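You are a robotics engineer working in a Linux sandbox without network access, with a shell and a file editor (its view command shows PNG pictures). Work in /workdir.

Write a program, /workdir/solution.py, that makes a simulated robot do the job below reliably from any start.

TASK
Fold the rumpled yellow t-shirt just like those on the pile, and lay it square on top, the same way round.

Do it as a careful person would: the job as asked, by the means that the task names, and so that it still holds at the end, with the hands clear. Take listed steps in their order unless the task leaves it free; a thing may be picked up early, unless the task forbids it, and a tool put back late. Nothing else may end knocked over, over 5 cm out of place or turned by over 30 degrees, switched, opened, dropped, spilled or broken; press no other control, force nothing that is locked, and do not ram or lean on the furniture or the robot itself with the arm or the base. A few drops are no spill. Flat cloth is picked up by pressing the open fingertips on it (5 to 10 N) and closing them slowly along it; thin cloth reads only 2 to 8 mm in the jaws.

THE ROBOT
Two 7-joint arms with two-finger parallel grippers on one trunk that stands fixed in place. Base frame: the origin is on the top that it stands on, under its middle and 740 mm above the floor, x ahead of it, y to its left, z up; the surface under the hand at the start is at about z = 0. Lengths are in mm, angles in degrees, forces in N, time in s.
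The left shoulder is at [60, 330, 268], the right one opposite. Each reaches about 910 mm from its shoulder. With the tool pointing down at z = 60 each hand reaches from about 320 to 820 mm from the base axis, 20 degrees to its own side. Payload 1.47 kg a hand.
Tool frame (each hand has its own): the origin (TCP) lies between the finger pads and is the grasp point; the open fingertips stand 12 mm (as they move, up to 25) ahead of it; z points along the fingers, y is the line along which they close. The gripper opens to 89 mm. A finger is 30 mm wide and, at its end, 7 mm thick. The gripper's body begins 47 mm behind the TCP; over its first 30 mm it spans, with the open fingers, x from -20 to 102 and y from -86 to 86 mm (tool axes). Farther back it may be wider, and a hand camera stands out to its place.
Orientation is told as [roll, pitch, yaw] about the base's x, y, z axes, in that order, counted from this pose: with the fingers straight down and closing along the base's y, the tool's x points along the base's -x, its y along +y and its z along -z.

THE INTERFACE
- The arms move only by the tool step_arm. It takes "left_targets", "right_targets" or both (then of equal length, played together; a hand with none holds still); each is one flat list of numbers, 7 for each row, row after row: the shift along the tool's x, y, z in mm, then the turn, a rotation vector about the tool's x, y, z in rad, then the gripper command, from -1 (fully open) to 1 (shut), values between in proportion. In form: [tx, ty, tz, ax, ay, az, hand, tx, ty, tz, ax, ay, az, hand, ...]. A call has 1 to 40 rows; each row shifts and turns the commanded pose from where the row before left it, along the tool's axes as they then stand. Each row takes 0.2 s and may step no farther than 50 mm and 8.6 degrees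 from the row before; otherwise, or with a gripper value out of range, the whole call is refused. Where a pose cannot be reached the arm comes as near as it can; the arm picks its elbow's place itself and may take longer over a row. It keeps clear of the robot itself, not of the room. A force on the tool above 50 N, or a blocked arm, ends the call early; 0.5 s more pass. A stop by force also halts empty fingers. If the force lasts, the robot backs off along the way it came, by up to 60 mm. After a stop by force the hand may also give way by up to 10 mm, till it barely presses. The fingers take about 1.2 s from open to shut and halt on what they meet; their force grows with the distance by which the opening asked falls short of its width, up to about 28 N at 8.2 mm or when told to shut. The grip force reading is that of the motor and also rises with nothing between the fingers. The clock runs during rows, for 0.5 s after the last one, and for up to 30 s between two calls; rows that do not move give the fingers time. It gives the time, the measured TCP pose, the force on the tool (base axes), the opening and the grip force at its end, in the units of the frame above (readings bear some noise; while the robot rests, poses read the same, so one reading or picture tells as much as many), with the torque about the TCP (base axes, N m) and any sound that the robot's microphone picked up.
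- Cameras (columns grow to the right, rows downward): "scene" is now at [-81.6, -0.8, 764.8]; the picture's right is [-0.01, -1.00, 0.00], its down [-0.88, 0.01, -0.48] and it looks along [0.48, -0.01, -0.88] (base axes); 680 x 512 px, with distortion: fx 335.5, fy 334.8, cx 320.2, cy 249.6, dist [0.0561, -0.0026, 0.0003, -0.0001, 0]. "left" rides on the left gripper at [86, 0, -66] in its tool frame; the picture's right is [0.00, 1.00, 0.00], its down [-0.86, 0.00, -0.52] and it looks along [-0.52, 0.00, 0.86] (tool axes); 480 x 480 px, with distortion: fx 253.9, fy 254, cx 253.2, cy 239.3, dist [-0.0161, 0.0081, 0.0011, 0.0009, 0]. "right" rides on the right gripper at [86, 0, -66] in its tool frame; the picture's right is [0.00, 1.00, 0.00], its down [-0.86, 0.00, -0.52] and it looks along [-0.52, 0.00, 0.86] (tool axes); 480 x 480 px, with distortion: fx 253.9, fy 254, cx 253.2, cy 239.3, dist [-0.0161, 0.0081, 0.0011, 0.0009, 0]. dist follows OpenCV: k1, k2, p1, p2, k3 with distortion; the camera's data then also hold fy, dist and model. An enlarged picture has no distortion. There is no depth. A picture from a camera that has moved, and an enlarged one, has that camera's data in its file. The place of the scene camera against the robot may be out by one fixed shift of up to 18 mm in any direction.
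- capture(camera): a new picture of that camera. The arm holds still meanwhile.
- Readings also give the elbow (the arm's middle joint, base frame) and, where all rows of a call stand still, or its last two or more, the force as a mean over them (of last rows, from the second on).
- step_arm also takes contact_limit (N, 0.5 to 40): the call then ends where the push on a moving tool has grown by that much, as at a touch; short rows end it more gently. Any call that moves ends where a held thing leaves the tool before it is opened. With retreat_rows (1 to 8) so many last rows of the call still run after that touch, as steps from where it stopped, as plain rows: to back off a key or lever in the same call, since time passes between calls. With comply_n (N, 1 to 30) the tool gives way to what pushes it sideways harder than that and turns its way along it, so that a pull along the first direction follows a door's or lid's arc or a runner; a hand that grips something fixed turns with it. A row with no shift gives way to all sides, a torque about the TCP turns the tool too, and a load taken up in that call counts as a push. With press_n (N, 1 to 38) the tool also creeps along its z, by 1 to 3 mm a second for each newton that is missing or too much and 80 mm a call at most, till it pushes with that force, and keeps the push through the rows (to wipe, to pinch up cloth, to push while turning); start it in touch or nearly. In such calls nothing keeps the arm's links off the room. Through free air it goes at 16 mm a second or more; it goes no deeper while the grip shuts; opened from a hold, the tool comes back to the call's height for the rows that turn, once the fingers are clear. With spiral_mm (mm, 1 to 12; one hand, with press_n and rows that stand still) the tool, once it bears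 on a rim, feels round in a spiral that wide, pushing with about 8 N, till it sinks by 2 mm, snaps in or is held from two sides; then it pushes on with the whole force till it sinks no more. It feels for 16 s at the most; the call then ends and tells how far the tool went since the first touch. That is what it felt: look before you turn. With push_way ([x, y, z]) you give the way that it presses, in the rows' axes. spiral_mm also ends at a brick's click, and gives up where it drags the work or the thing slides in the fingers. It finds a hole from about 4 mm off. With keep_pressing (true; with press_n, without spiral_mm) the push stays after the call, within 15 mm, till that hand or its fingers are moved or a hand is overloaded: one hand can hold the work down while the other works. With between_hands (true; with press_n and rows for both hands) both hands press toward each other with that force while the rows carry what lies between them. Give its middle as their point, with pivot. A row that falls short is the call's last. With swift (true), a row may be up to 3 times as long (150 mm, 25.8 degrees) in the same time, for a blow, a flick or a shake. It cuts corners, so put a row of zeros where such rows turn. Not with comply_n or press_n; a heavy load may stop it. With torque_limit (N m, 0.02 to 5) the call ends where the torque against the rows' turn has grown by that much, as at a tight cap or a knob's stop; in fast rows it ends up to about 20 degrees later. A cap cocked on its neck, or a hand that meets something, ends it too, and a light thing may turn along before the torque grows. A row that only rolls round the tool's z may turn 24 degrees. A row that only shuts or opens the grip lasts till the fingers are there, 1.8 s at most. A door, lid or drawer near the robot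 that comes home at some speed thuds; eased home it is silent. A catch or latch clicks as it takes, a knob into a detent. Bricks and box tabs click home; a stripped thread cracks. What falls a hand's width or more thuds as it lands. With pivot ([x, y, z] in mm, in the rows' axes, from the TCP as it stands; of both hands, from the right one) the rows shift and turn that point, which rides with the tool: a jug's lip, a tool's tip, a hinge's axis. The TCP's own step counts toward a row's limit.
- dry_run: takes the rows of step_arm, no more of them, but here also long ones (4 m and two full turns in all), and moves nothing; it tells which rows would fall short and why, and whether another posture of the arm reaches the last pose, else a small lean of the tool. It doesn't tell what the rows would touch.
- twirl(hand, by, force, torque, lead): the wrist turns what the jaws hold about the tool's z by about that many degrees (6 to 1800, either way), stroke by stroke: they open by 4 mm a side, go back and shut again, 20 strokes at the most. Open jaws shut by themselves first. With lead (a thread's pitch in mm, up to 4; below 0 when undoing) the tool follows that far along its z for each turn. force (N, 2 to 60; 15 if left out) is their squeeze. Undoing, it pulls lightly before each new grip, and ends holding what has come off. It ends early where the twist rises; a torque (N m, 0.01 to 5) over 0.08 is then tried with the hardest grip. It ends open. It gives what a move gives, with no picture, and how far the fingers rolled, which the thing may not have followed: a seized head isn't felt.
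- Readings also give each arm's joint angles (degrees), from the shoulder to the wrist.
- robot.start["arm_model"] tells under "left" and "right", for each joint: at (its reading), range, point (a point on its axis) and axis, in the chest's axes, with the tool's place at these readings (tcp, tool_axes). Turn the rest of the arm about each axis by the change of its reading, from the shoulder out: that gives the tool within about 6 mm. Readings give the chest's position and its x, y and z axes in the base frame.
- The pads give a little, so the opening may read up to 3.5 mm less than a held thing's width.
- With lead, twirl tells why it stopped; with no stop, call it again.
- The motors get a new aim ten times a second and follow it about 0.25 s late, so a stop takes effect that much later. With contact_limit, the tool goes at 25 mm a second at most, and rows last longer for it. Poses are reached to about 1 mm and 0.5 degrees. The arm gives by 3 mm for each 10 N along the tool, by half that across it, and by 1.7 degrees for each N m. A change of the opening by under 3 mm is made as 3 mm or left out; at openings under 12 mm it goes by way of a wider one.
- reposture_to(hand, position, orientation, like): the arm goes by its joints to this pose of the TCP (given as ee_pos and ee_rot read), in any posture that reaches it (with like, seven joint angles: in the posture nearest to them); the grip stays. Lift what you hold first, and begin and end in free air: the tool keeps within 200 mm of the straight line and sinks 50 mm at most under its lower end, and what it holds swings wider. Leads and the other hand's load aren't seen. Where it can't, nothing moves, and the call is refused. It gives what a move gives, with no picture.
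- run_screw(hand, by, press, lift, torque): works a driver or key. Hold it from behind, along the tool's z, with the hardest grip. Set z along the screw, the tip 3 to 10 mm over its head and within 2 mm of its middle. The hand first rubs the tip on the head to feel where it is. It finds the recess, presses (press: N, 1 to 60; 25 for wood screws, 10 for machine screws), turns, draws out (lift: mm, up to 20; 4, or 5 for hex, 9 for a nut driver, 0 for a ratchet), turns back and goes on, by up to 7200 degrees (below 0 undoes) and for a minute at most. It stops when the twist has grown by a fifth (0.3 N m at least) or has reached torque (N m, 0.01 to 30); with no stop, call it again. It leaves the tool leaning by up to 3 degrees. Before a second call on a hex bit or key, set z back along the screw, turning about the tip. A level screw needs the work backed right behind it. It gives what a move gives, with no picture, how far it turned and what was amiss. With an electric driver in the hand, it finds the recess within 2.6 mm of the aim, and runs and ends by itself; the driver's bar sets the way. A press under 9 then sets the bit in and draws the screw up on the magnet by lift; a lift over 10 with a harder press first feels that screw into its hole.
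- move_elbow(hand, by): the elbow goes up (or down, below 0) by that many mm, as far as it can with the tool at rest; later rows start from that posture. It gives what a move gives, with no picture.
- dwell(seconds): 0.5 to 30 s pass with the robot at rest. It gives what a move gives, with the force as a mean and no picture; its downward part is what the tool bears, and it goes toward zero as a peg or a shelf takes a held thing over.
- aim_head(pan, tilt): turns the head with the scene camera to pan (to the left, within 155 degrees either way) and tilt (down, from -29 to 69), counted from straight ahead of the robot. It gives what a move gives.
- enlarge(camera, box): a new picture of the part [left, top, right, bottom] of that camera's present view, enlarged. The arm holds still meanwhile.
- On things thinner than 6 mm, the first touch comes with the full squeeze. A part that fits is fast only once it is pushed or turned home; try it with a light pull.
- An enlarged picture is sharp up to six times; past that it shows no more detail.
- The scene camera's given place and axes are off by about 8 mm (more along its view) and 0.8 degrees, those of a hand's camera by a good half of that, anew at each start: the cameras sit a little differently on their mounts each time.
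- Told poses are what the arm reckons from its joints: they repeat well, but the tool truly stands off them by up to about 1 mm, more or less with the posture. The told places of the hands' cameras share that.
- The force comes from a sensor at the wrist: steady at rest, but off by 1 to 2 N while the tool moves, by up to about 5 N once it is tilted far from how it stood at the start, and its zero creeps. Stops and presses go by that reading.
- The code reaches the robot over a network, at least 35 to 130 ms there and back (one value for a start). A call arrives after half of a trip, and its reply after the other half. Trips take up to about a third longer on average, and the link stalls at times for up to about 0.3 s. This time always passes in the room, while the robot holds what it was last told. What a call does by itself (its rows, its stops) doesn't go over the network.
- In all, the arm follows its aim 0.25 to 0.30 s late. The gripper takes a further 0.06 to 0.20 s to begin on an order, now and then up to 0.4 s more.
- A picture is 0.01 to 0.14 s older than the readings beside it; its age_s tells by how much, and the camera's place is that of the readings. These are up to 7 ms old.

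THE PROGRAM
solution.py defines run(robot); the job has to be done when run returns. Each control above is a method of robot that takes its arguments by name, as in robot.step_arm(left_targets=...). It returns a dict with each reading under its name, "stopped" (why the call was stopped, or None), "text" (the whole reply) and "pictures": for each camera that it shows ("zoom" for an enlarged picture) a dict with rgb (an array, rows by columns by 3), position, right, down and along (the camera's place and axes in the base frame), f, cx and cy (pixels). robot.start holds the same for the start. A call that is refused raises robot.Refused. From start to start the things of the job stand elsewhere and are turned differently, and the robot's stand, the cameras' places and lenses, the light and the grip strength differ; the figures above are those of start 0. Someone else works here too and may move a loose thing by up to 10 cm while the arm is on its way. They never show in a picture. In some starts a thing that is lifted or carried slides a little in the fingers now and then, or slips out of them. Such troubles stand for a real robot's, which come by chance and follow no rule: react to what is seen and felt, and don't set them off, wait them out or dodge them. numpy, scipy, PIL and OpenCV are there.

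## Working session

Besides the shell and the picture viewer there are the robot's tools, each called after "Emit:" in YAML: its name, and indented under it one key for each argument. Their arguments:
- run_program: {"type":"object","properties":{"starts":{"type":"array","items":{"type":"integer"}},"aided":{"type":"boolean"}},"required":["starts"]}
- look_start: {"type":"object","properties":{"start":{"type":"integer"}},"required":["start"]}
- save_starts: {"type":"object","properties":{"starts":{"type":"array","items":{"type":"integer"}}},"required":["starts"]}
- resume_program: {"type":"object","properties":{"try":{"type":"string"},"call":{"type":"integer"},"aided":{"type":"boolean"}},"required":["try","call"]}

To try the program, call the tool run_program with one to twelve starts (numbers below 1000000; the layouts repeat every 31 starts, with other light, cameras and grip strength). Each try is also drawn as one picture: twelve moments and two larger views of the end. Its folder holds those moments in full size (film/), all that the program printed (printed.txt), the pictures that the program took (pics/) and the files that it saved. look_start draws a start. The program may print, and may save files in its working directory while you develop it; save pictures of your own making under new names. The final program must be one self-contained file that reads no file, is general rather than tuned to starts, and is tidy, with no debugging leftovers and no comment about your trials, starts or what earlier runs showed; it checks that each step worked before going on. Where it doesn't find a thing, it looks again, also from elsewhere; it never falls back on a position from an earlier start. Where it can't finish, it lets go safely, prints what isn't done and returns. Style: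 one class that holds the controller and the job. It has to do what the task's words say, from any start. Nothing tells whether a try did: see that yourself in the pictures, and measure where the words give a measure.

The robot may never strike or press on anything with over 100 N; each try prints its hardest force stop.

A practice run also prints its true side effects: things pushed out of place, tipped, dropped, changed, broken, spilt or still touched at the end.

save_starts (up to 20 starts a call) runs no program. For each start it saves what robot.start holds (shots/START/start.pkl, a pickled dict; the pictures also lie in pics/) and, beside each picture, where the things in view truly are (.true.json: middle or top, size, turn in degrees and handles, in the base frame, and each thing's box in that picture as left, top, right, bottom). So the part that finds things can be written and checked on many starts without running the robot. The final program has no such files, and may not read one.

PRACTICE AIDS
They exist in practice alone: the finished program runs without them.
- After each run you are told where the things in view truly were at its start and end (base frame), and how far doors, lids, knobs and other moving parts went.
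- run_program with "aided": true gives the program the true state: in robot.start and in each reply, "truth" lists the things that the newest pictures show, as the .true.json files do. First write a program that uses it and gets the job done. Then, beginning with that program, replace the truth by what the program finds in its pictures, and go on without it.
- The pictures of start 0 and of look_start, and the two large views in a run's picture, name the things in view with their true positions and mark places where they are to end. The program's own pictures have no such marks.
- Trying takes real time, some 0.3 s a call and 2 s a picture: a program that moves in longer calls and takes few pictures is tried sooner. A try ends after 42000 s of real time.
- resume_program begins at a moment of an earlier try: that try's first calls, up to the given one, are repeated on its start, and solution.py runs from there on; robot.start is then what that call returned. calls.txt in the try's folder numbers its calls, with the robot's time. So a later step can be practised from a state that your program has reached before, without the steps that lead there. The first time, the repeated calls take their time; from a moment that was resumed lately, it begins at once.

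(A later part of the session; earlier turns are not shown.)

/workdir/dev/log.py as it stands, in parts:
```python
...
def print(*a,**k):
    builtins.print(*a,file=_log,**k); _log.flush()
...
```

View /tmp/b.png

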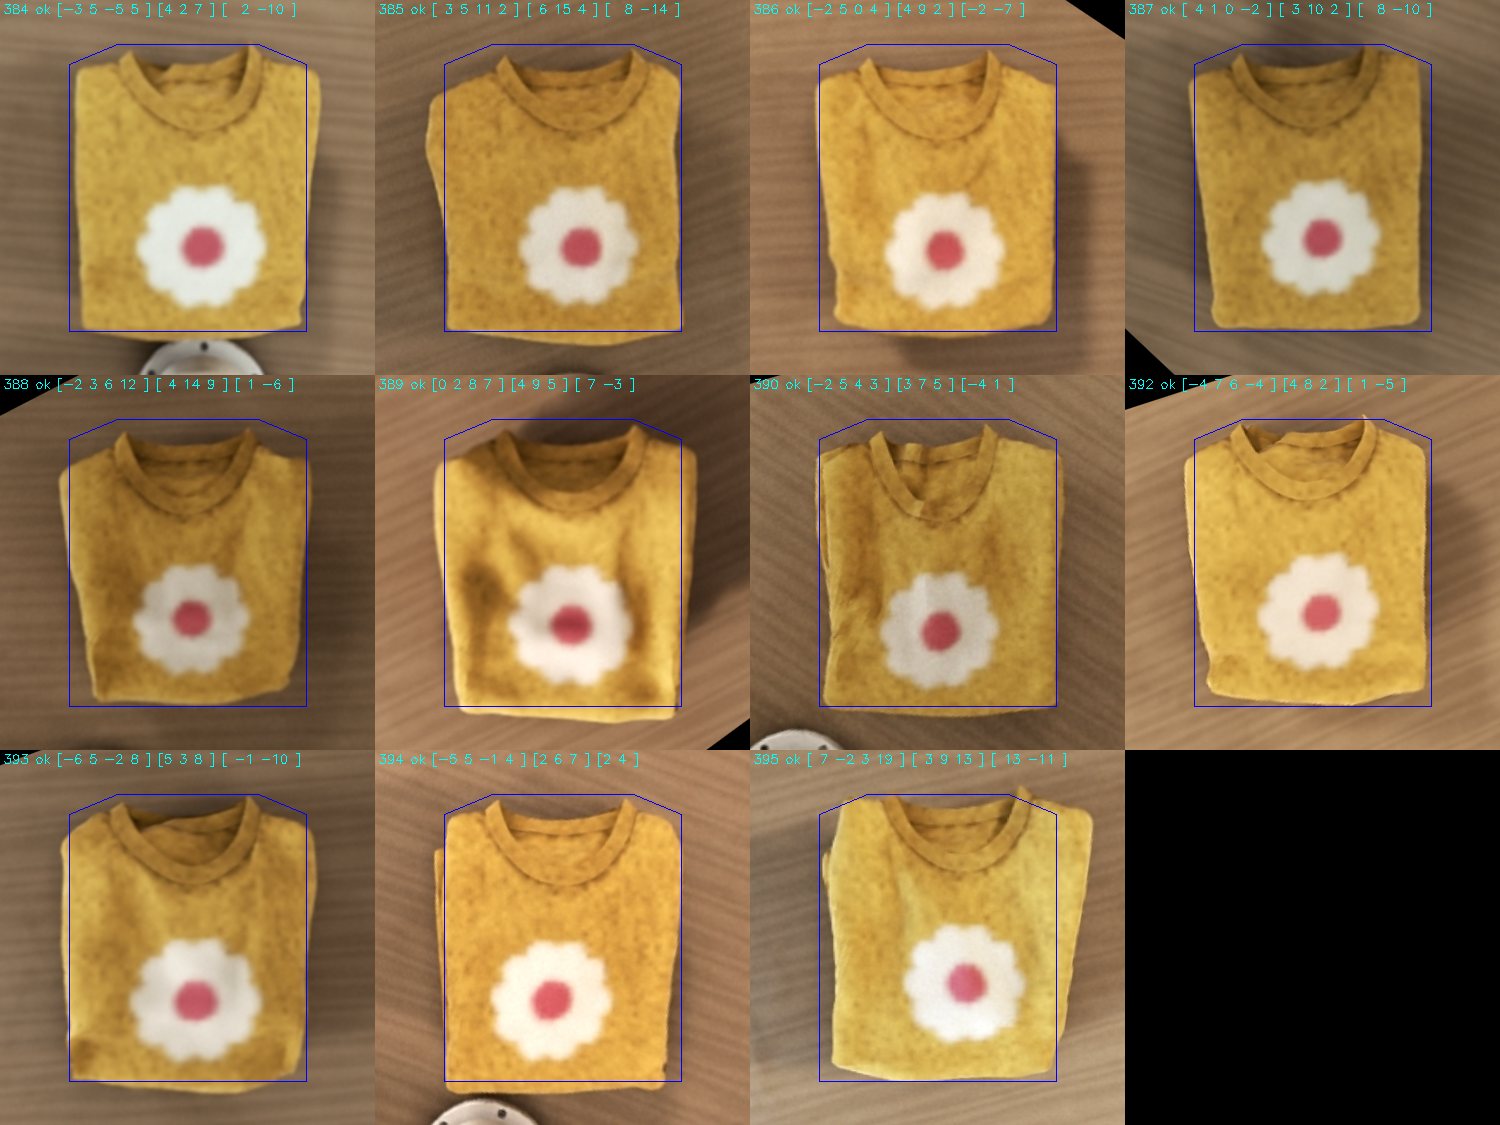

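View /tmp/a.png

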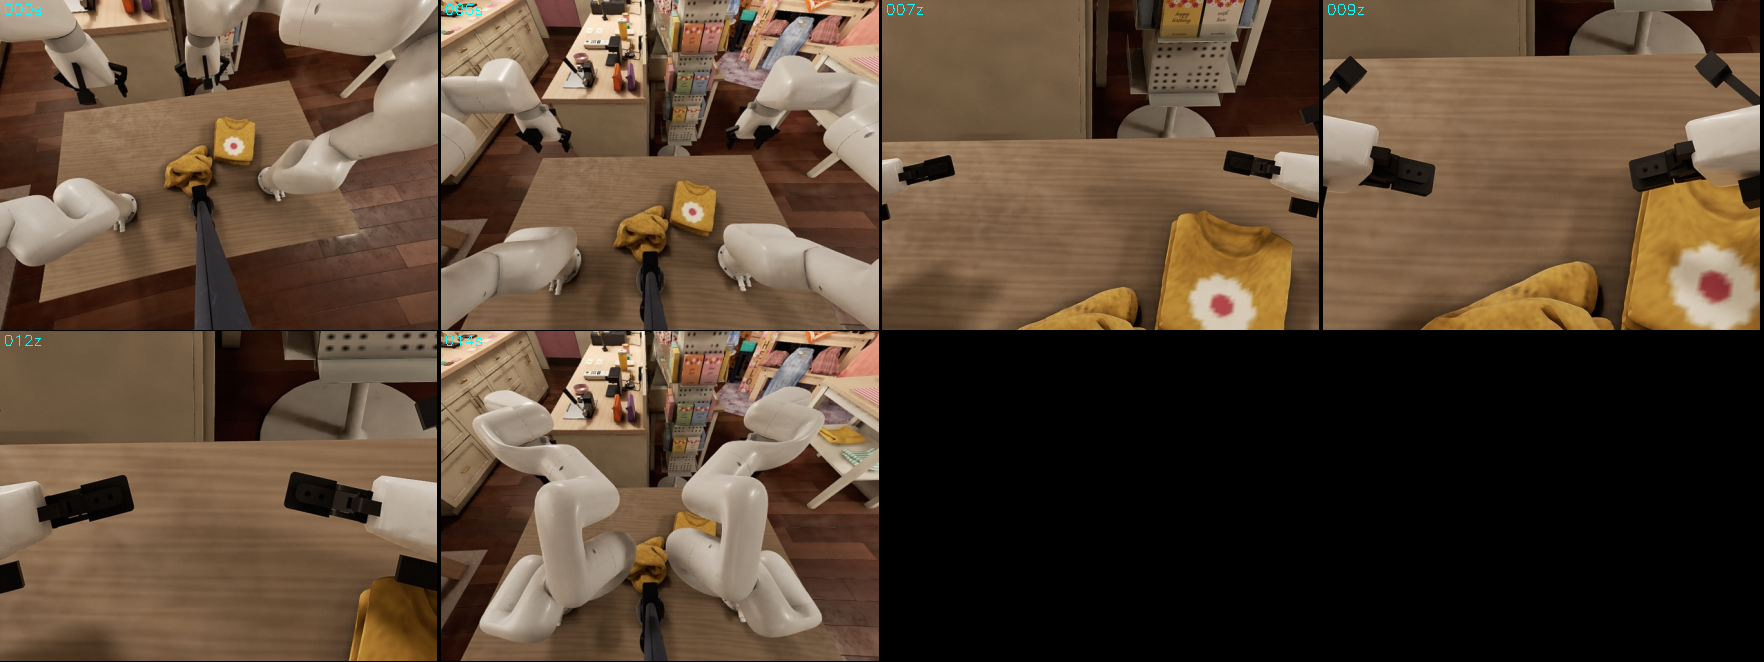

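```bash
cd /workdir/dev; python3 - <<'E'
import glob,re,collections
C=collections.Counter()
for f in sorted(glob.glob('../runs/02[0-4]*/log.txt')):
    L=[l for l in open(f) if re.match(r'\s+[lr] \[',l)][:8]
    H=[int(re.findall(r'-?\d+',l)[3]) for l in L]; q=[re.findall(r'q \[(.*)\]',l)[0] for l in L[-2:]]
    k=tuple(h>0 for h in H[:6]); C[k]+=1
    if C[k]<3: print(f[8:20],H[:6],q)
print(C.values())
E
python3 - <<'E'
import cv2,glob,numpy as np
F=[sorted(glob.glob(r+'/pics/*_scene.png'))[2] for r in sorted(glob.glob('/workdir/runs/02[57]_*'))]
I=[cv2.putText(cv2.resize(cv2.imread(f),(300,226),interpolation=cv2.INTER_AREA),f.split('start')[1][:3],(3,14),0,.5,(255,255,0),1) for f in F]
cv2.imwrite('/tmp/a.png',np.vstack([np.hstack(I[i:i+6]) for i in range(0,24,6)]))
E
```

```text
020_start279 [-18, 18, -13, 13, -21, 21] ['0, -33, -2, 130, -1, 83, -1', '1, -33, -2, 130, -1, 83, 0']
020_start283 [-18, 18, -13, 13, -21, 21] ['2, -33, -3, 130, -2, 83, 0', '2, -33, -3, 130, -2, 83, 0']
021_start307 [0, 0, 0, 0, 0, 0] ['86, -56, -101, 173, -60, 32, 50', '52, 71, -1, 41, -33, 75, 63']
023_start310 [47, 47, 47, 47, 0, 47] ['0, -32, -1, 122, -1, 90, -1', '86, 24, -111, 106, -157, -84, 150']
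023_start311 [57, 57, 57, 57, 0, 57] ['1, -32, -2, 122, -1, 90, -1', '167, 34, -125, 173, 106, 24, 1']
dict_values([36, 1, 6])
```

View /tmp/a.png

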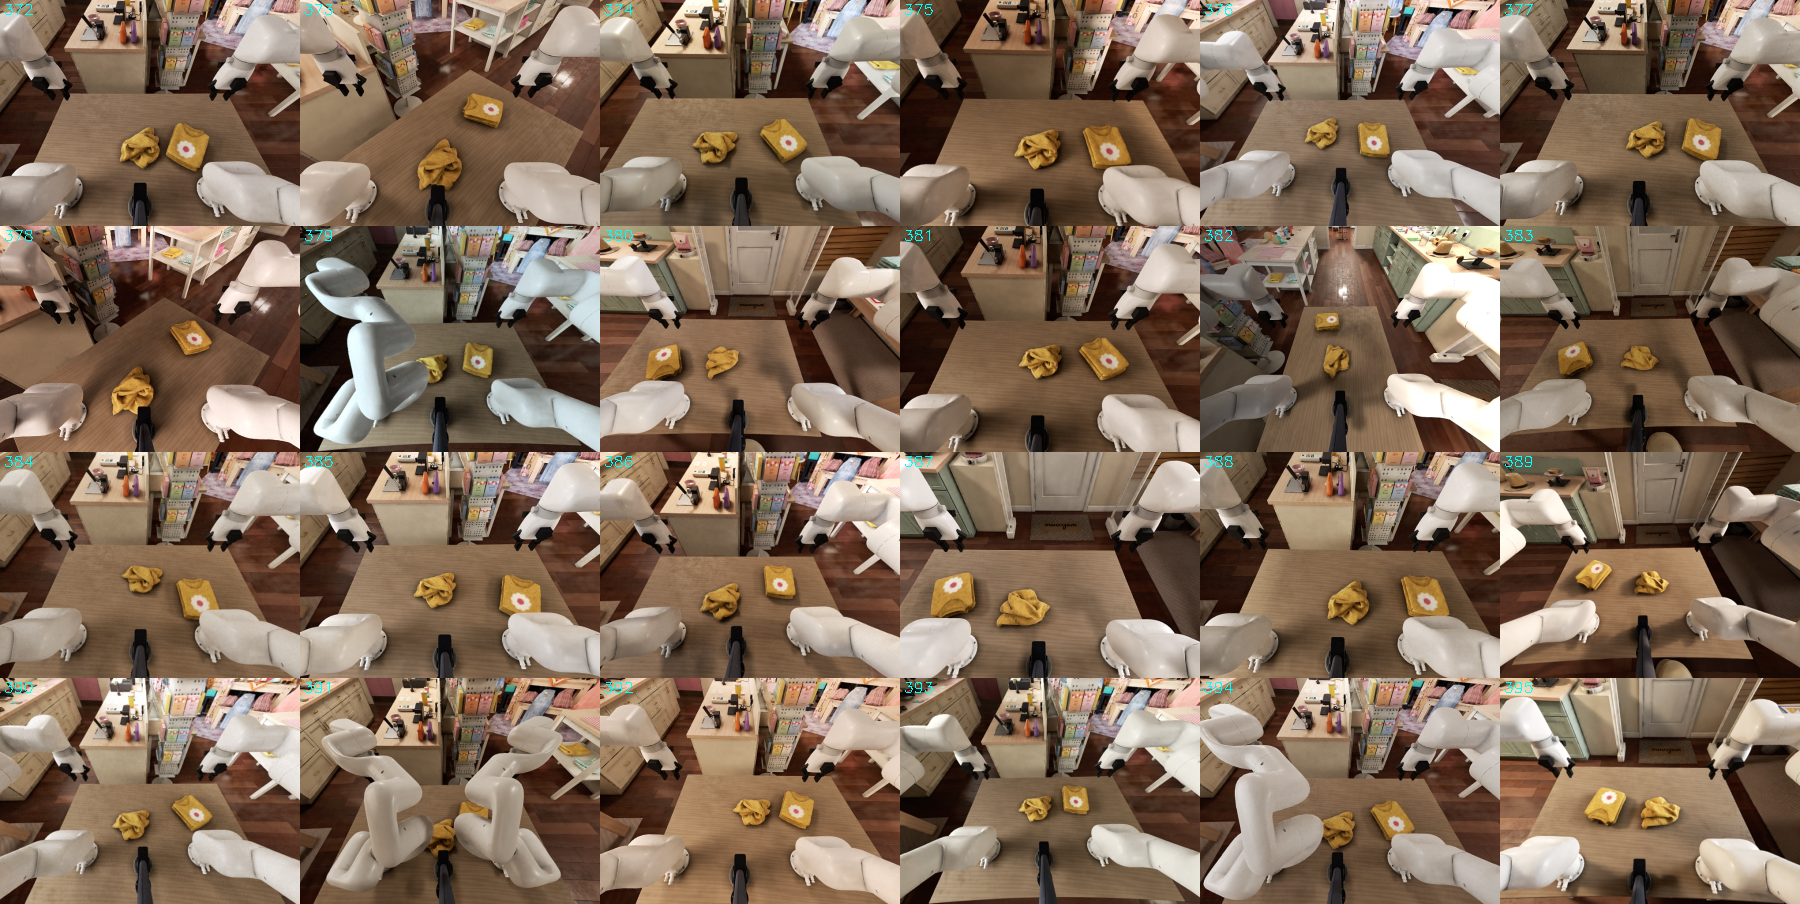

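```bash
cd /workdir/dev; wc -l core.py job.py; cat core.py
```

```text
  669 core.py
  847 job.py
 1516 total
"""Spread out a rumpled t-shirt, fold it like those on the pile and lay it on top."""
import itertools

import cv2
import numpy as np
from scipy import ndimage, optimize
from scipy.spatial.transform import Rotation

HANDS = ("left", "right")
OTHER = {"left": "right", "right": "left"}
SIDE = {"left": 1, "right": -1}
SHOULDER = {"left": np.array([60.0, 330.0]), "right": np.array([60.0, -330.0])}
SHOULDER_Z = 268.0
SHOULDER_MARGIN = 25.0      # the robot keeps this much more room round an upper arm than it fills
FOREARM_CRANK = 12.7        # between the forearm's axis and the line from the elbow to the wrist
OPEN = 88.8                 # widest opening of the jaws
TIP = 24.5                  # how far nearly shut fingertips stand ahead of the TCP
TWIST = 150.0               # how far a wrist may be wound either way
CELL = 2.0                  # size of a cell in the plan views of the table
PLAN_CORNER = np.array([-100.0, -800.0])
PLAN_SHAPE = (550, 800)
HEAD_TILT = 52.0
HAND_CAMERA = np.array([86.0, 0.0, -66.0])
PINCH = 50.0                # opening at which the fingertips are set on cloth
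CLOSING = (1, 1, 0.8, 0.6, 0.4, 0.2, 0, 0, 0)       # the share of that opening that is left, row by row
FIRM_GRIP = 2.2             # the least opening at which the jaws hold both layers of the shirt
DRAW_BACK = 45.0            # how far the fingers are drawn out of a fold
SPLAY = 42.0                # how far a held corner is turned from the line between the hands, at most
DRAW = 330.0                # how far one hand drags the shirt to lay its lower end out
TOUCHDOWN = ((170, 180), (80, 92), (35, 48.5), (0, 35.5))   # the hands' last way in laying cloth out: ahead, and up
SWAP_RUN = 330.0            # how far the hem is dragged when it is only put down
GRIPS = 12                  # how often the shirt is held up before it is taken afresh
ATTEMPTS = 10
LAST_START = 950.0          # the time after which no new attempt is begun

# The flat shirt, as (from the hem towards the collar, to the left of its middle line).
SHIRT_SIDE = np.array([[0, 159], [258, 160], [255, 200], [338, 253], [392, 138], [427, 62], [440, 50]], float)
SHIRT = np.vstack([SHIRT_SIDE, [[421, 0]], SHIRT_SIDE[::-1] * [1, -1]])
SHIRT_DROP = 450.0          # how far it hangs under the hands when held by its hem
SHOULDER_TIP = np.array([388.0, 145.0])     # where the shoulder meets the sleeve
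BY_HEM = (479.0, 14.0)      # where the hands begin and end, counted from the hem, when they lay it out
BY_SHOULDERS = (-40.0, 370.0)
SLEEVE = 320.0              # from the hem to where a sleeve is pinched
DAISY = 278.0               # from the hem to the daisy's middle
DAISY_AREA = 6200.0
SIDE_CREASE = 85.0          # from the middle line to where a side is pinched
CREASE_ENDS = (14.0, 392.0)
SECOND_CREASE = (7.0, 5.0)  # how much nearer to the middle line the second side is pinched, at each of those ends
# For each side in turn: how far inward and how high its crease is lifted, and how far beyond its place it is laid back.
TUCKS = {1: (185.0, 205.0, 14.0), -1: (150.0, 163.0, 4.0)}
TUCK_LEANS = ((45, 0), (45, 20), (45, -20), (33, 0), (20, 0))       # at its end: inward, and along the crease
STRIP_WIDTH = 166.0         # of the shirt with both sides folded under
CROSS_CREASE = 206.0        # from the hem to the last crease
CROSS_GRIP = 36.0           # how far inside the folded sides that crease is pinched
CROSS_ROLL = 11.0           # how far the hands then roll, so that the hanging sides stay shut

# A folded shirt: its whole size, that of its flat top, and where the daisy is on it.
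PILE_SIZE = (229.0, 189.0)
FOLDED_SIZE = (216.0, 175.0)
DAISY_OFFSET = 46.0
PILE_TOP = 55.0
LAID_HEIGHT = 30.0          # from the pile's top to the outline of the shirt that is laid on it
PATS = (50.0, 8.0)          # how far ahead of the pile's middle that shirt is patted down
# The fingertips' way as they draw the doubled shirt onto the pile: ahead of its middle, over its top, share of lean.
LANDING = ((135, 180, 0), (60, 140, 0.1), (-35, 62, 0.55), (-92, 20, 1))
FOLDED_OUTLINE = np.array([[-0.5, -0.5], [0.43, -0.5], [0.5, -0.3], [0.5, 0.3], [0.43, 0.5], [-0.5, 0.5]])


def unit(degrees):
    a = np.radians(degrees)
    return np.stack([np.cos(a), np.sin(a)], -1)


def bearing(v):
    v = np.asarray(v, float)
    return np.degrees(np.arctan2(v[..., 1], v[..., 0]))


def wrap(degrees):
    return (degrees + 180.0) % 360.0 - 180.0


def length(v):
    return np.linalg.norm(v, axis=-1)


def at_height(points, z):
    points = np.asarray(points, float)
    return np.concatenate([points, np.broadcast_to(z, points.shape[:-1])[..., None]], -1)


def placed(points, origin, direction):
    """Points given as (ahead, to the left) in a frame at origin that faces direction."""
    points = np.asarray(points, float)
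    return origin + points[..., :1] * unit(direction) + points[..., 1:] * unit(direction + 90)


def local(points, origin, direction):
    """The reverse of placed."""
    return placed(np.asarray(points, float) - origin, 0, -direction)


def rim_points(polygon, spacing):
    """Evenly spaced points along a clockwise polygon, and the outward direction at each."""
    sides = np.roll(polygon, -1, 0) - polygon
    ends = np.cumsum(length(sides))
    way = np.arange(spacing / 2, ends[-1], spacing)
    side = np.searchsorted(ends, way)
    share = 1 - (ends[side] - way) / length(sides)[side]
    return polygon[side] + sides[side] * share[:, None], bearing(sides)[side] + 90


def cover(polygon):
    """Points that leave no large part of a polygon out."""
    polygon = np.asarray(polygon, float)
    rim = np.vstack([polygon, rim_points(polygon, 80)[0]])
    return np.vstack([rim, 0.4 * rim[::3] + 0.6 * rim.mean(0)])


class GiveUp(Exception):
    """The job cannot go on."""


class Lost(Exception):
    """A step did not work; the shirt has to be taken up afresh."""


class ShirtFolder:
    def __init__(self, robot):
        self.robot = robot
        self.reading = robot.start
        self.pose = {}
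        self.command = {}
        self.camera_error = np.zeros(6)
        self.scene = robot.start["pictures"]["scene"]
        cells = np.stack(np.indices(PLAN_SHAPE), -1)
        self.grid = PLAN_CORNER + CELL * cells
        self.table = None
        self.pile = None
        self.outward = {}
        self.splay = 0.0
        self.room = self.clear = None
        self.ease, self.aloft = {}, {}
        self.from_pile = None
        self.stage = None
        self.wood = None
        self.way = 1
        self.over_pile = False
        self.narrowing = 0.0
        self.pile_grips = itertools.cycle(([-65, 0], [-30, 0], [40, 40], [40, -40]))

    def note(self, *words):
        pass

    # ------------------------------------------------------------------ arms
    # A pose is [x, y, z, heading, lean x, lean y, opening]. The heading is the
    # side that the hand's camera is on, the jaws close across it, and the lean
    # is how far the fingers point away from straight down.

    @staticmethod
    def reach_lean(hand, poses):
        """The lean along the arm that has to be added so that the wrist is neither too far nor too near."""
        offset = poses[..., :2] - SHOULDER[hand]
        radius = length(offset)
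        along = offset / radius[..., None]
        angles = np.arange(-60.0, 80.0, 0.25)
        sine, cosine = np.sin(np.radians(angles)), np.cos(np.radians(angles))
        out = radius[..., None] - 247 * sine - 76 * cosine
        wrist = np.hypot(out, poses[..., 2:3] - SHOULDER_Z + 247 * cosine - 76 * sine)
        least = angles[np.argmin(np.maximum(wrist, 628), -1)]
        most = np.clip(np.minimum(0.45 * (radius - 195), 0.28 * (radius - 195)), -35, 90)
        asked = (poses[..., 4:6] * along).sum(-1)
        return along * (np.clip(asked, least, most) - asked)[..., None]

    def attitude(self, hand, poses):
        lean = np.radians(poses[:, 4:6] + self.reach_lean(hand, poses))
        tilt = Rotation.from_rotvec(np.c_[lean[:, 1], -lean[:, 0], np.zeros(len(lean))])
        return tilt * Rotation.from_euler("z", poses[:, 3], degrees=True) * Rotation.from_euler("x", np.pi)

    def measured(self, hand):
        turn = Rotation.from_euler("xyz", self.reading[hand + "_ee_rot"], degrees=True)
        return np.array(self.reading[hand + "_ee_pos"], float), turn * Rotation.from_euler("y", np.pi)

    def adopt(self, hand):
        """Take the measured pose for the commanded one."""
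        position, turn = self.measured(hand)
        fingers = turn.apply([0, 0, 1])
        lean = unit(bearing(fingers)) * np.degrees(np.arccos(np.clip(-fingers[2], -1, 1)))
        upright = Rotation.from_rotvec(np.radians([-lean[1], lean[0], 0])) * turn
        arm = bearing(position[:2] - SHOULDER[hand])
        guess = self.pose[hand][3] if hand in self.pose else arm + SIDE[hand] * self.reading[hand + "_joint angles"][6]
        heading = guess + wrap(bearing(upright.apply([1, 0, 0])) - guess)
        last = self.pose.get(hand, np.r_[position, heading, lean, OPEN])
        added = self.reach_lean(hand, np.r_[position, last[3:]])
        self.pose[hand] = np.r_[position, heading, lean - added, last[6]]
        self.command[hand] = position, turn

    def goal(self, hand, xy=None, z=None, heading=None, lean=None, opening=None, start=None):
        """The hand's present pose (or start) with some parts changed."""
        pose = np.array(self.pose[hand] if start is None else start)
        for part, value in ((np.s_[:2], xy), (2, z), (3, heading), (np.s_[4:6], lean), (6, opening)):
            if value is not None:
                pose[part] = value
        return pose

    def sample(self, paths, steps):
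        """Cut paths of equally many poses into rows that step no farther than allowed."""
        rows = {hand: [] for hand in paths}
        for leg, step in enumerate(np.broadcast_to(steps, len(next(iter(paths.values()))))):
            turn = np.radians(min(8.2 * max(step, 46) / 46, 24))
            share = np.linspace(0, 1, 41)[:, None]
            ends = {hand: (path[leg - 1] if leg else self.pose[hand], path[leg]) for hand, path in paths.items()}
            cost = np.full(40, 1e-6)
            for hand, (a, b) in ends.items():
                poses = a + share * (b - a)
                turns = self.attitude(hand, poses)
                cost = np.maximum(cost, length(np.diff(poses[:, :3], axis=0)) / step)
                cost = np.maximum(cost, (turns[:-1].inv() * turns[1:]).magnitude() / turn)
            total = np.r_[0, np.cumsum(cost)]
            count = int(np.ceil(total[-1] - 1e-3)) or 1
            share = np.interp(np.arange(1, count + 1) / count * total[-1], total, share[:, 0])[:, None]
            for hand, (a, b) in ends.items():
                rows[hand].extend(a + share * (b - a))
        return {hand: np.array(poses) for hand, poses in rows.items()}

    def targets(self, hand, poses, most=180.0):
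        """The rows that lead through poses, each turning by most degrees at most, and the command that they leave."""
        position, turn = self.command[hand]
        rows = []
        for pose, aim in zip(poses, self.attitude(hand, poses)):
            step = (turn.inv() * aim).as_rotvec()
            step /= max(1, np.degrees(length(step)) / most)
            rows.append(np.r_[turn.inv().apply(pose[:3] - position), step, np.clip(1 - 2 * pose[6] / OPEN, -1, 1)])
            position, turn = pose[:3].copy(), turn * Rotation.from_rotvec(step)
        return np.ravel(rows).tolist(), (position, turn)

    def move(self, paths, steps=46, **options):
        """Move the hands through their poses, together. Returns why the move stopped, or None.

        The steps are the length of a row, for all legs of the paths or for each.
        """
        rows = self.sample({hand: np.atleast_2d(path) for hand, path in paths.items()}, steps)
        if swift := np.max(steps) > 46:
            options["swift"] = True
        for first in range(0, len(next(iter(rows.values()))), 40):
            part = {hand: poses[first:first + 40] for hand, poses in rows.items()}
            orders = {hand: self.targets(hand, poses, 25.5 if swift else 8.5) for hand, poses in part.items()}
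            self.reading = self.robot.step_arm(**{hand + "_targets": orders[hand][0] for hand in part}, **options)
            stopped = self.reading["stopped"]
            for hand, poses in part.items():
                self.pose[hand], self.command[hand] = poses[-1].copy(), orders[hand][1]
                position, turn = self.measured(hand)
                miss = length(position - poses[-1, :3])
                twist = np.degrees((turn.inv() * self.command[hand][1]).magnitude())
                pushed = length(self.force(hand)) > 4
                if stopped or "press_n" in options or miss > (12 if pushed else 2) or twist > 3:
                    self.adopt(hand)
            self.note("move", part, options)
            if stopped:
                return stopped
        return None

    def travel(self, paths, steps=46, tolerance=15):
        """A move that has to arrive."""
        ends = {hand: np.atleast_2d(path)[-1] for hand, path in paths.items()}
        stopped = self.move(paths, steps)
        if stopped or any(length(self.measured(hand)[0] - end[:3]) > tolerance for hand, end in ends.items()):
            raise Lost(stopped or "a hand did not get to its place")

    def reachable(self, paths):
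        """Whether a dry run finds these paths free for the arms."""
        text = self.robot.dry_run(**{hand + "_targets": self.targets(hand, np.atleast_2d(path))[0]
                                     for hand, path in paths.items()})["text"]
        self.note("dry", text[:200], {hand: np.atleast_2d(path)[-1].round().tolist() for hand, path in paths.items()})
        return "short by" not in text

    def force(self, hand):
        return np.array(self.reading[hand + "_wrist_force"], float)

    def holds(self, hand):
        return self.pose[hand][6] < 1 and self.reading[hand + "_gripper_width"] > 0.7

    def parked(self, hand):
        return np.array([370, 340 * SIDE[hand], 330, 0, 0, 0, 50.0])

    def set_posture(self, hand):
        """Bring the arm to its parking place with the elbow up and the wrist unwound."""
        try:
            self.reading = self.robot.reposture_to(hand=hand, position=self.parked(hand)[:3].tolist(),
                                                   orientation=[0, 0, 180], like=[0, -31, 0, 129, 0, 82, 0])
        except self.robot.Refused as refusal:
            self.note("refused", refusal)
            self.adopt(hand)
            self.move({hand: self.parked(hand)})
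        else:
            self.pose[hand] = self.goal(hand, opening=self.reading[hand + "_gripper_width"], start=self.parked(hand))
            self.adopt(hand)

    @staticmethod
    def twist(hand, pose):
        """How far the wrist is wound from its middle."""
        return pose[3] - bearing(pose[:2] - SHOULDER[hand])
< truncated lines 307-422 >
...], 0]))
                heading = wrap(2 * bearing(upright.apply(np.cross(ray, fingers)))) / 2
                poses[hand] = np.r_[position, heading, lean, 0]
            self.move(poses, 110)
            picture = self.zoom([poses[hand][:3] + [d, d, 0] for hand in HANDS for d in (-90, 90)])
            sights += [(picture, *sight) for hand in HANDS if (sight := self.find_fingertips(hand, picture))]
        if len(sights) < 2:
            raise GiveUp("the scene camera does not show the fingertips")
        spread = np.r_[10, 10, 12, np.radians([0.6, 0.6, 0.6])]

        def misfit(scaled):
            errors = [(self.project(picture, tip, scaled * spread) - pixel) * 800 / picture["f"]
                      for picture, tip, pixel in sights]
            return np.r_[np.ravel(errors), scaled]

        fit = optimize.least_squares(misfit, np.zeros(6), loss="soft_l1", f_scale=2)
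        self.camera_error = fit.x * spread
        self.note("calibration", np.round(fit.fun, 1), np.round(self.camera_error, 3))

    # ---------------------------------------------------------------- seeing

    @staticmethod
    def hues(rgb):
        """How much redder than green and how much greener than blue each pixel is, and its brightness."""
        light = np.log(cv2.GaussianBlur(rgb.astype(np.float32), (0, 0), 0.7) + 4)
        return light[..., 0] - light[..., 1], light[..., 1] - light[..., 2], light.max(-1)

    def wood_colour(self, rgb, where):
        """The hues of the table top in a part of a plan view."""
        red, green, light = self.hues(rgb)
        bare = where & (green - 0.5 * red < 0.4) & (red > 0.05) & (light > 3.8)
        return np.array([np.median(layer[bare if bare.any() else where]) for layer in (red, green, light)])

    def colours(self, rgb, wood=None):
        """Masks of the yellow cloth and of the daisy's white petals and red middle."""
        red, green, light = self.hues(rgb)
        wood_red, wood_green, wood_light = self.wood if wood is None else wood
        glare = np.maximum(light - 5.42, 0)
        red, green, light = red - wood_red, green - wood_green, light - wood_light
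        yellow = (green - 0.5 * red > np.maximum(0.2 - 0.27 * light, 0.08) - glare) & (light > -1.7)
        white = (red + green < -0.3 * (wood_red + wood_green)) & (light > -0.6)
        heart = (red - green > 0.35) & (red > 0.12) & (light > -0.7)
        return yellow, white, heart

    def find_table(self, picture):
        """Learn the table top's colour and find the straight edges where it ends against the darker floor."""
        plan = self.plan_view(picture, 0)
        self.wood = self.wood_colour(plan, length(self.grid - [300, 0]) < 260)
        red, green, light = (cv2.GaussianBlur(layer - mean, (0, 0), 1.5)
                             for layer, mean in zip(self.hues(plan), self.wood))
        wood = (np.abs(red - 0.5 * green) < 0.09) & (np.abs(green) < 0.2) & (light > -0.9)
        wood = cv2.morphologyEx(wood.astype(np.uint8), cv2.MORPH_OPEN, np.ones((7, 7), np.uint8))
        floor = (red - 0.5 * green > 0.12) | (light < -1.0)
        rim = (cv2.dilate(wood, np.ones((3, 3), np.uint8)) > wood) & (ndimage.distance_transform_edt(~floor) < 5)
        smooth = cv2.GaussianBlur(wood.astype(np.float32), (0, 0), 3)
        outward = bearing(-np.stack(np.gradient(smooth), -1)[rim])
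        points = self.grid[rim] - [250, 0]

        def edge(direction):
            offsets = points[np.abs(wrap(outward - direction)) < 15] @ unit(direction)
            counts = np.convolve(np.bincount((offsets[offsets > 150] / 3).astype(int), minlength=3), [1, 1, 1], "same")
            return counts.max(), 3 * np.argmax(counts) + 1.5

        turn = max(np.arange(0, 90, 0.5), key=lambda a: sum(edge(a + 90 * k)[0] for k in range(4)))
        self.table = np.full(PLAN_SHAPE, 500.0)
        for direction in turn + 90 * np.arange(4):
            support, offset = edge(direction)
            self.note("edge", direction, support, offset)
            if support * CELL > 120:
                self.table = np.minimum(self.table, offset - (self.grid - [250, 0]) @ unit(direction))
        if self.table.min() == 500:
            raise GiveUp("the table's edges are not in sight")

    def pile_outline(self, pile):
        """The outline of the pile as the scene camera sees it against the level of its top."""
        x, y, direction, height = pile
        corners = placed(FOLDED_OUTLINE * FOLDED_SIZE, np.array([x, y]), direction)
        return self.hull(np.vstack([corners, self.shadow(at_height(corners, 8.0), height)]))

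    def find_daisies(self, white, heart):
        labels, _ = ndimage.label(heart & (self.table > 0))
        found = []
        for label in np.flatnonzero(np.bincount(labels.ravel())[1:] * CELL ** 2 > 300) + 1:
            daisy = self.grid[labels == label].mean(0)
            if self.lookup(white, daisy + 30 * unit(np.arange(0, 360, 10))).mean() > 0.7:
                found.append(daisy)
        return found

    def find_pile(self, picture, height):
        """The pile as [x, y, direction of the collar, height], or None. Once known, it is sought near its place."""
        yellow, white, heart = self.colours(self.plan_view(picture, height))
        best, best_quality = None, 0.45
        for daisy in self.find_daisies(white, heart):
            if self.pile is not None and length(daisy - placed([-DAISY_OFFSET, 0], self.pile[:2], self.pile[2])) > 140:
                continue
            cloth = cv2.GaussianBlur((yellow | (length(self.grid - daisy) < 56)).astype(np.float32), (0, 0), 1.2)

            def contrast(place, margin):
                outline = self.pile_outline(np.r_[place, height])
                rim, outward = rim_points(outline[::-1], 8)
                across = margin * unit(outward)
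                step = self.lookup(cloth, rim - across) - self.lookup(cloth, rim + across)
                return step.mean() - 0.01 * length(placed([-DAISY_OFFSET, 0], place[:2], place[2]) - daisy)

            place = max((np.r_[daisy + DAISY_OFFSET * unit(a), a] for a in range(0, 360, 5)),
                        key=lambda guess: contrast(guess, 9))
            for margin in (7, 4):
                place = optimize.minimize(lambda guess: -contrast(guess, margin), place, method="Nelder-Mead", options={
                    "initial_simplex": place + np.vstack([np.zeros(3), np.diag([4, 4, 3])]),
                    "xatol": 0.4, "fatol": 0.002}).x
            quality = contrast(place, 10)
            self.note("pile", np.round(place, 1), round(quality, 2), "daisy", daisy.round())
            if quality > best_quality:
                best, best_quality = np.r_[place, height], quality
        return best

    def arm_balls(self, hand, pose):
        """Balls [x, y, z, radius] that roughly fill the arm and hand at a pose, the elbow being up."""
        frame = self.attitude(hand, pose[None])[0].as_matrix()
        jaw = pose[6] / 2
        parts = np.array([[0, jaw, 5, 18], [0, -jaw, 5, 18], [0, jaw / 2 + 28, -45, 28], [0, -jaw / 2 - 28, -45, 28],
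                          [0, 0, -80, 42], [0, 0, -130, 44], [0, 0, -185, 46], [0, 0, -247, 52],
                          [88, 0, -70, 24], [60, 0, -110, 16], [-50, 0, -120, 26]], float)
        parts[:, :3] = pose[:3] + parts[:, :3] @ frame.T
        shoulder = np.r_[SHOULDER[hand], SHOULDER_Z]
        along = np.r_[unit(bearing(parts[7, :2] - SHOULDER[hand])), 0]
        wrist = parts[7, :3] - 76 * np.cross(np.cross(frame[:, 2], along), frame[:, 2])
        span = np.clip(length(wrist - shoulder), 60, 648)
        rise = np.arctan2(wrist[2] - SHOULDER_Z, (wrist - shoulder) @ along)
        rise += np.arccos((298 ** 2 + span ** 2 - 351 ** 2) / (2 * 298 * span))
        elbow = shoulder + 298 * (np.cos(rise) * along + [0, 0, np.sin(rise)])
        links = [np.c_[np.linspace(a, b, 5), np.full(5, radius)] for a, b, radius in
                 ((wrist, elbow, 56), (elbow, shoulder, 66), (shoulder, shoulder * [1, 1, 0], 72))]
        return np.vstack([parts, *links])

    @staticmethod
    def wrist_bend(balls):
        """How far the wrist in an arm's balls is from straight or bent backward, where the elbow would swing round."""
        fingers, forearm = balls[4, :3] - balls[7, :3], balls[11, :3] - balls[15, :3]
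        outward = bearing(balls[7, :2] - balls[-1, :2])
        ahead, aside = local(fingers[:2], 0, outward)
        bend = bearing([-forearm[2], forearm[:2] @ unit(outward)]) - bearing([-fingers[2], ahead]) - FOREARM_CRANK
        return np.hypot(max(bend, 0), np.degrees(np.arcsin(aside / length(fingers))))

    @staticmethod
    def gaps(left, right):
        """The gap between each ball of the left arm and each of the right one."""
        return length(left[..., None, :3] - right[..., None, :, :3]) - left[..., None, 3] - right[..., None, :, 3]

    def clearance(self, left, right):
        """For each stage of the arms' balls, the least gap between them, or to the post, pile or table."""
        gaps = self.gaps(left, right)
        gaps[:, 16:] -= SHOULDER_MARGIN
        gaps[:, :, 16:] -= SHOULDER_MARGIN
        bodies = np.concatenate(np.broadcast_arrays(left[:, 2:12], right[:, 2:12]), 1)
        from_post = length(bodies[..., :2] - [20, 0]) - 55
        from_pile = np.maximum(self.lookup(self.from_pile, bodies[..., :2]), bodies[..., 2] - self.pile[3])
        from_things = np.minimum.reduce([from_post, from_pile, bodies[..., 2] + 12])
        return np.minimum(gaps.min((1, 2)), (from_things - bodies[..., 3]).min(1))

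    def hidden(self, z=4.0):
        """The part of the level at height z that the arms hide from the scene camera."""
        mask = np.zeros(PLAN_SHAPE, np.uint8)
        eye = self.scene["position"][2]
        for hand in HANDS:
            balls = self.arm_balls(hand, self.pose[hand])
            for ball in balls[balls[:, 2] < eye - 150]:
                centre = self.shadow(ball[:3], z)
                slant = length(ball[:3] - self.scene["position"]) / (eye - ball[2])
                radius = (ball[3] + 6) * (eye - z) / (eye - ball[2]) / CELL
                axes = int(radius * slant), int(radius)
                angle = 90 - bearing(centre - self.scene["position"][:2])
                cell = tuple(int(c) for c in (centre - PLAN_CORNER)[::-1] / CELL)
                cv2.ellipse(mask, cell, axes, angle, 0, 360, 1, -1)
        return mask > 0

    def pile_shadow(self, z, margin):
        outline = self.shadow(at_height(self.pile_outline(self.pile), self.pile[3]), z)
        return self.inside_by(self.fill(outline)) > -margin

    def see_shirt(self, picture):
        """Masks of the shirt on the table and of what shows of its daisy."""
        yellow, white, heart = self.colours(self.plan_view(picture))
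        allowed = (self.table > -40) & ~self.pile_shadow(4.0, 10)
        yellow = self.despeckled(yellow & allowed)
        daisy = self.hugged((white | heart) & allowed & ~self.hidden(), yellow)
        cloth = cv2.morphologyEx((yellow | daisy).astype(np.uint8), cv2.MORPH_CLOSE, np.ones((5, 5), np.uint8)) > 0
        cloth = ndimage.binary_fill_holes(self.largest(cloth))
        return cloth, daisy & cloth

    def outline(self, mask):
        contours, _ = cv2.findContours(mask.astype(np.uint8), cv2.RETR_EXTERNAL, cv2.CHAIN_APPROX_NONE)
        return PLAN_CORNER + CELL * max(contours, key=len)[:, 0, ::-1]

    def tips(self, mask, radius=44):
        """Corners that stick out of a mask, as (point, outward direction, angle), sharpest first."""
        reach = int(radius / CELL)
        offsets = np.indices((2 * reach + 1,) * 2) - reach
        disc = (np.hypot(*offsets) <= reach).astype(np.float32)
        layers = [cv2.filter2D(mask.astype(np.float32), -1, disc * k / disc.sum()) for k in (1, *offsets)]
        rim = self.outline(mask)
        share, *pull = (self.lookup(layer, rim) for layer in layers)
        found = []
        for i in np.argsort(share):
            if share[i] < 0.42 and all(length(rim[i] - tip[0]) > 50 for tip in found):
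                found.append((rim[i], bearing([-pull[0][i], -pull[1][i]]), 360 * share[i]))
        return found

    def match_shirt(self, cloth, frame):
        """Fit the flat shirt's sides, shoulders and collar to the cloth's edge, starting from a frame.

        Returns [x, y, direction] of the hem's middle and the share of those edges that is matched.
        """
        depth, seen = self.inside_by(cloth), ~self.hidden() & ~self.pile_shadow(4.0, 14)
        rim, outward = rim_points(SHIRT, 10)
        steady = (rim[:, 0] > 380) | ((rim[:, 0] > 60) & (rim[:, 0] < 230))
        rim, outward = rim[steady], outward[steady]

        def score(frames):
            origin, direction = frames[..., None, :2], frames[..., None, 2]
            points, across = placed(rim, origin, direction), 6 * unit(outward + direction)
            inner, outer = self.lookup(depth, points - across), self.lookup(depth, points + across)
            along = np.clip(1.1 - np.abs(inner + outer) / 44, 0, 1) * (inner - outer > 7)
            return (along * self.lookup(seen, points)).mean(-1)

        frames = np.array([np.r_[placed([x, y], frame[:2], frame[2]), frame[2] + a]
                           for x in range(-75, 31, 15) for y in range(-30, 31, 15) for a in range(-9, 10, 3)])
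        frames = frames[np.argsort(-score(frames))[:10]]
        nudges = np.indices((3, 3, 3)).reshape(3, -1).T - 1
        for size in (8, 4, 4, 2, 1):
            middles = placed([300, 0], frames[:, :2], frames[:, 2])[:, None] + size * nudges[:, :2]
            directions = frames[:, 2:] + 0.25 * size * nudges[:, 2]
            trials = np.dstack([placed([-300, 0], middles, directions), directions])
            scores = score(trials)
            frames = trials[np.arange(len(frames)), scores.argmax(1)]
        return frames[scores.max(1).argmax()], scores.max()

    def see_hanging(self):
        """How far the shirt hangs under the hands, and whether its daisy faces the robot."""
        a, b = (self.pose[hand][:3] for hand in HANDS)
        along, heights = np.meshgrid(np.arange(-120, length(b - a) + 120, CELL), np.arange(a[2] + 70, -150, -CELL))
        points = at_height(a[:2] + along[..., None] * unit(bearing(b - a)), heights)
        picture = self.zoom(points[::10, ::10])
        yellow, _, _ = self.colours(self.resample(picture, points))
        yellow &= self.lookup(self.pile_shadow(0.0, 12), self.shadow(points, 0.0)) < 0.5
        cloth = self.largest(self.despeckled(yellow & (heights < a[2])))
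        if cloth.sum() * CELL ** 2 < 8000:
            raise Lost("the shirt does not hang from the hands")
        middle = (np.abs(along - length(b - a) / 2) < 110) & (heights < a[2] - 140)
        radius = self.inside_by(self.hugged(~yellow & middle, cloth)).max()
        self.note("hanging", round(length(b - a)), a[2] - heights[cloth].min(), radius)
        return a[2] - heights[cloth].min(), radius > 29
```

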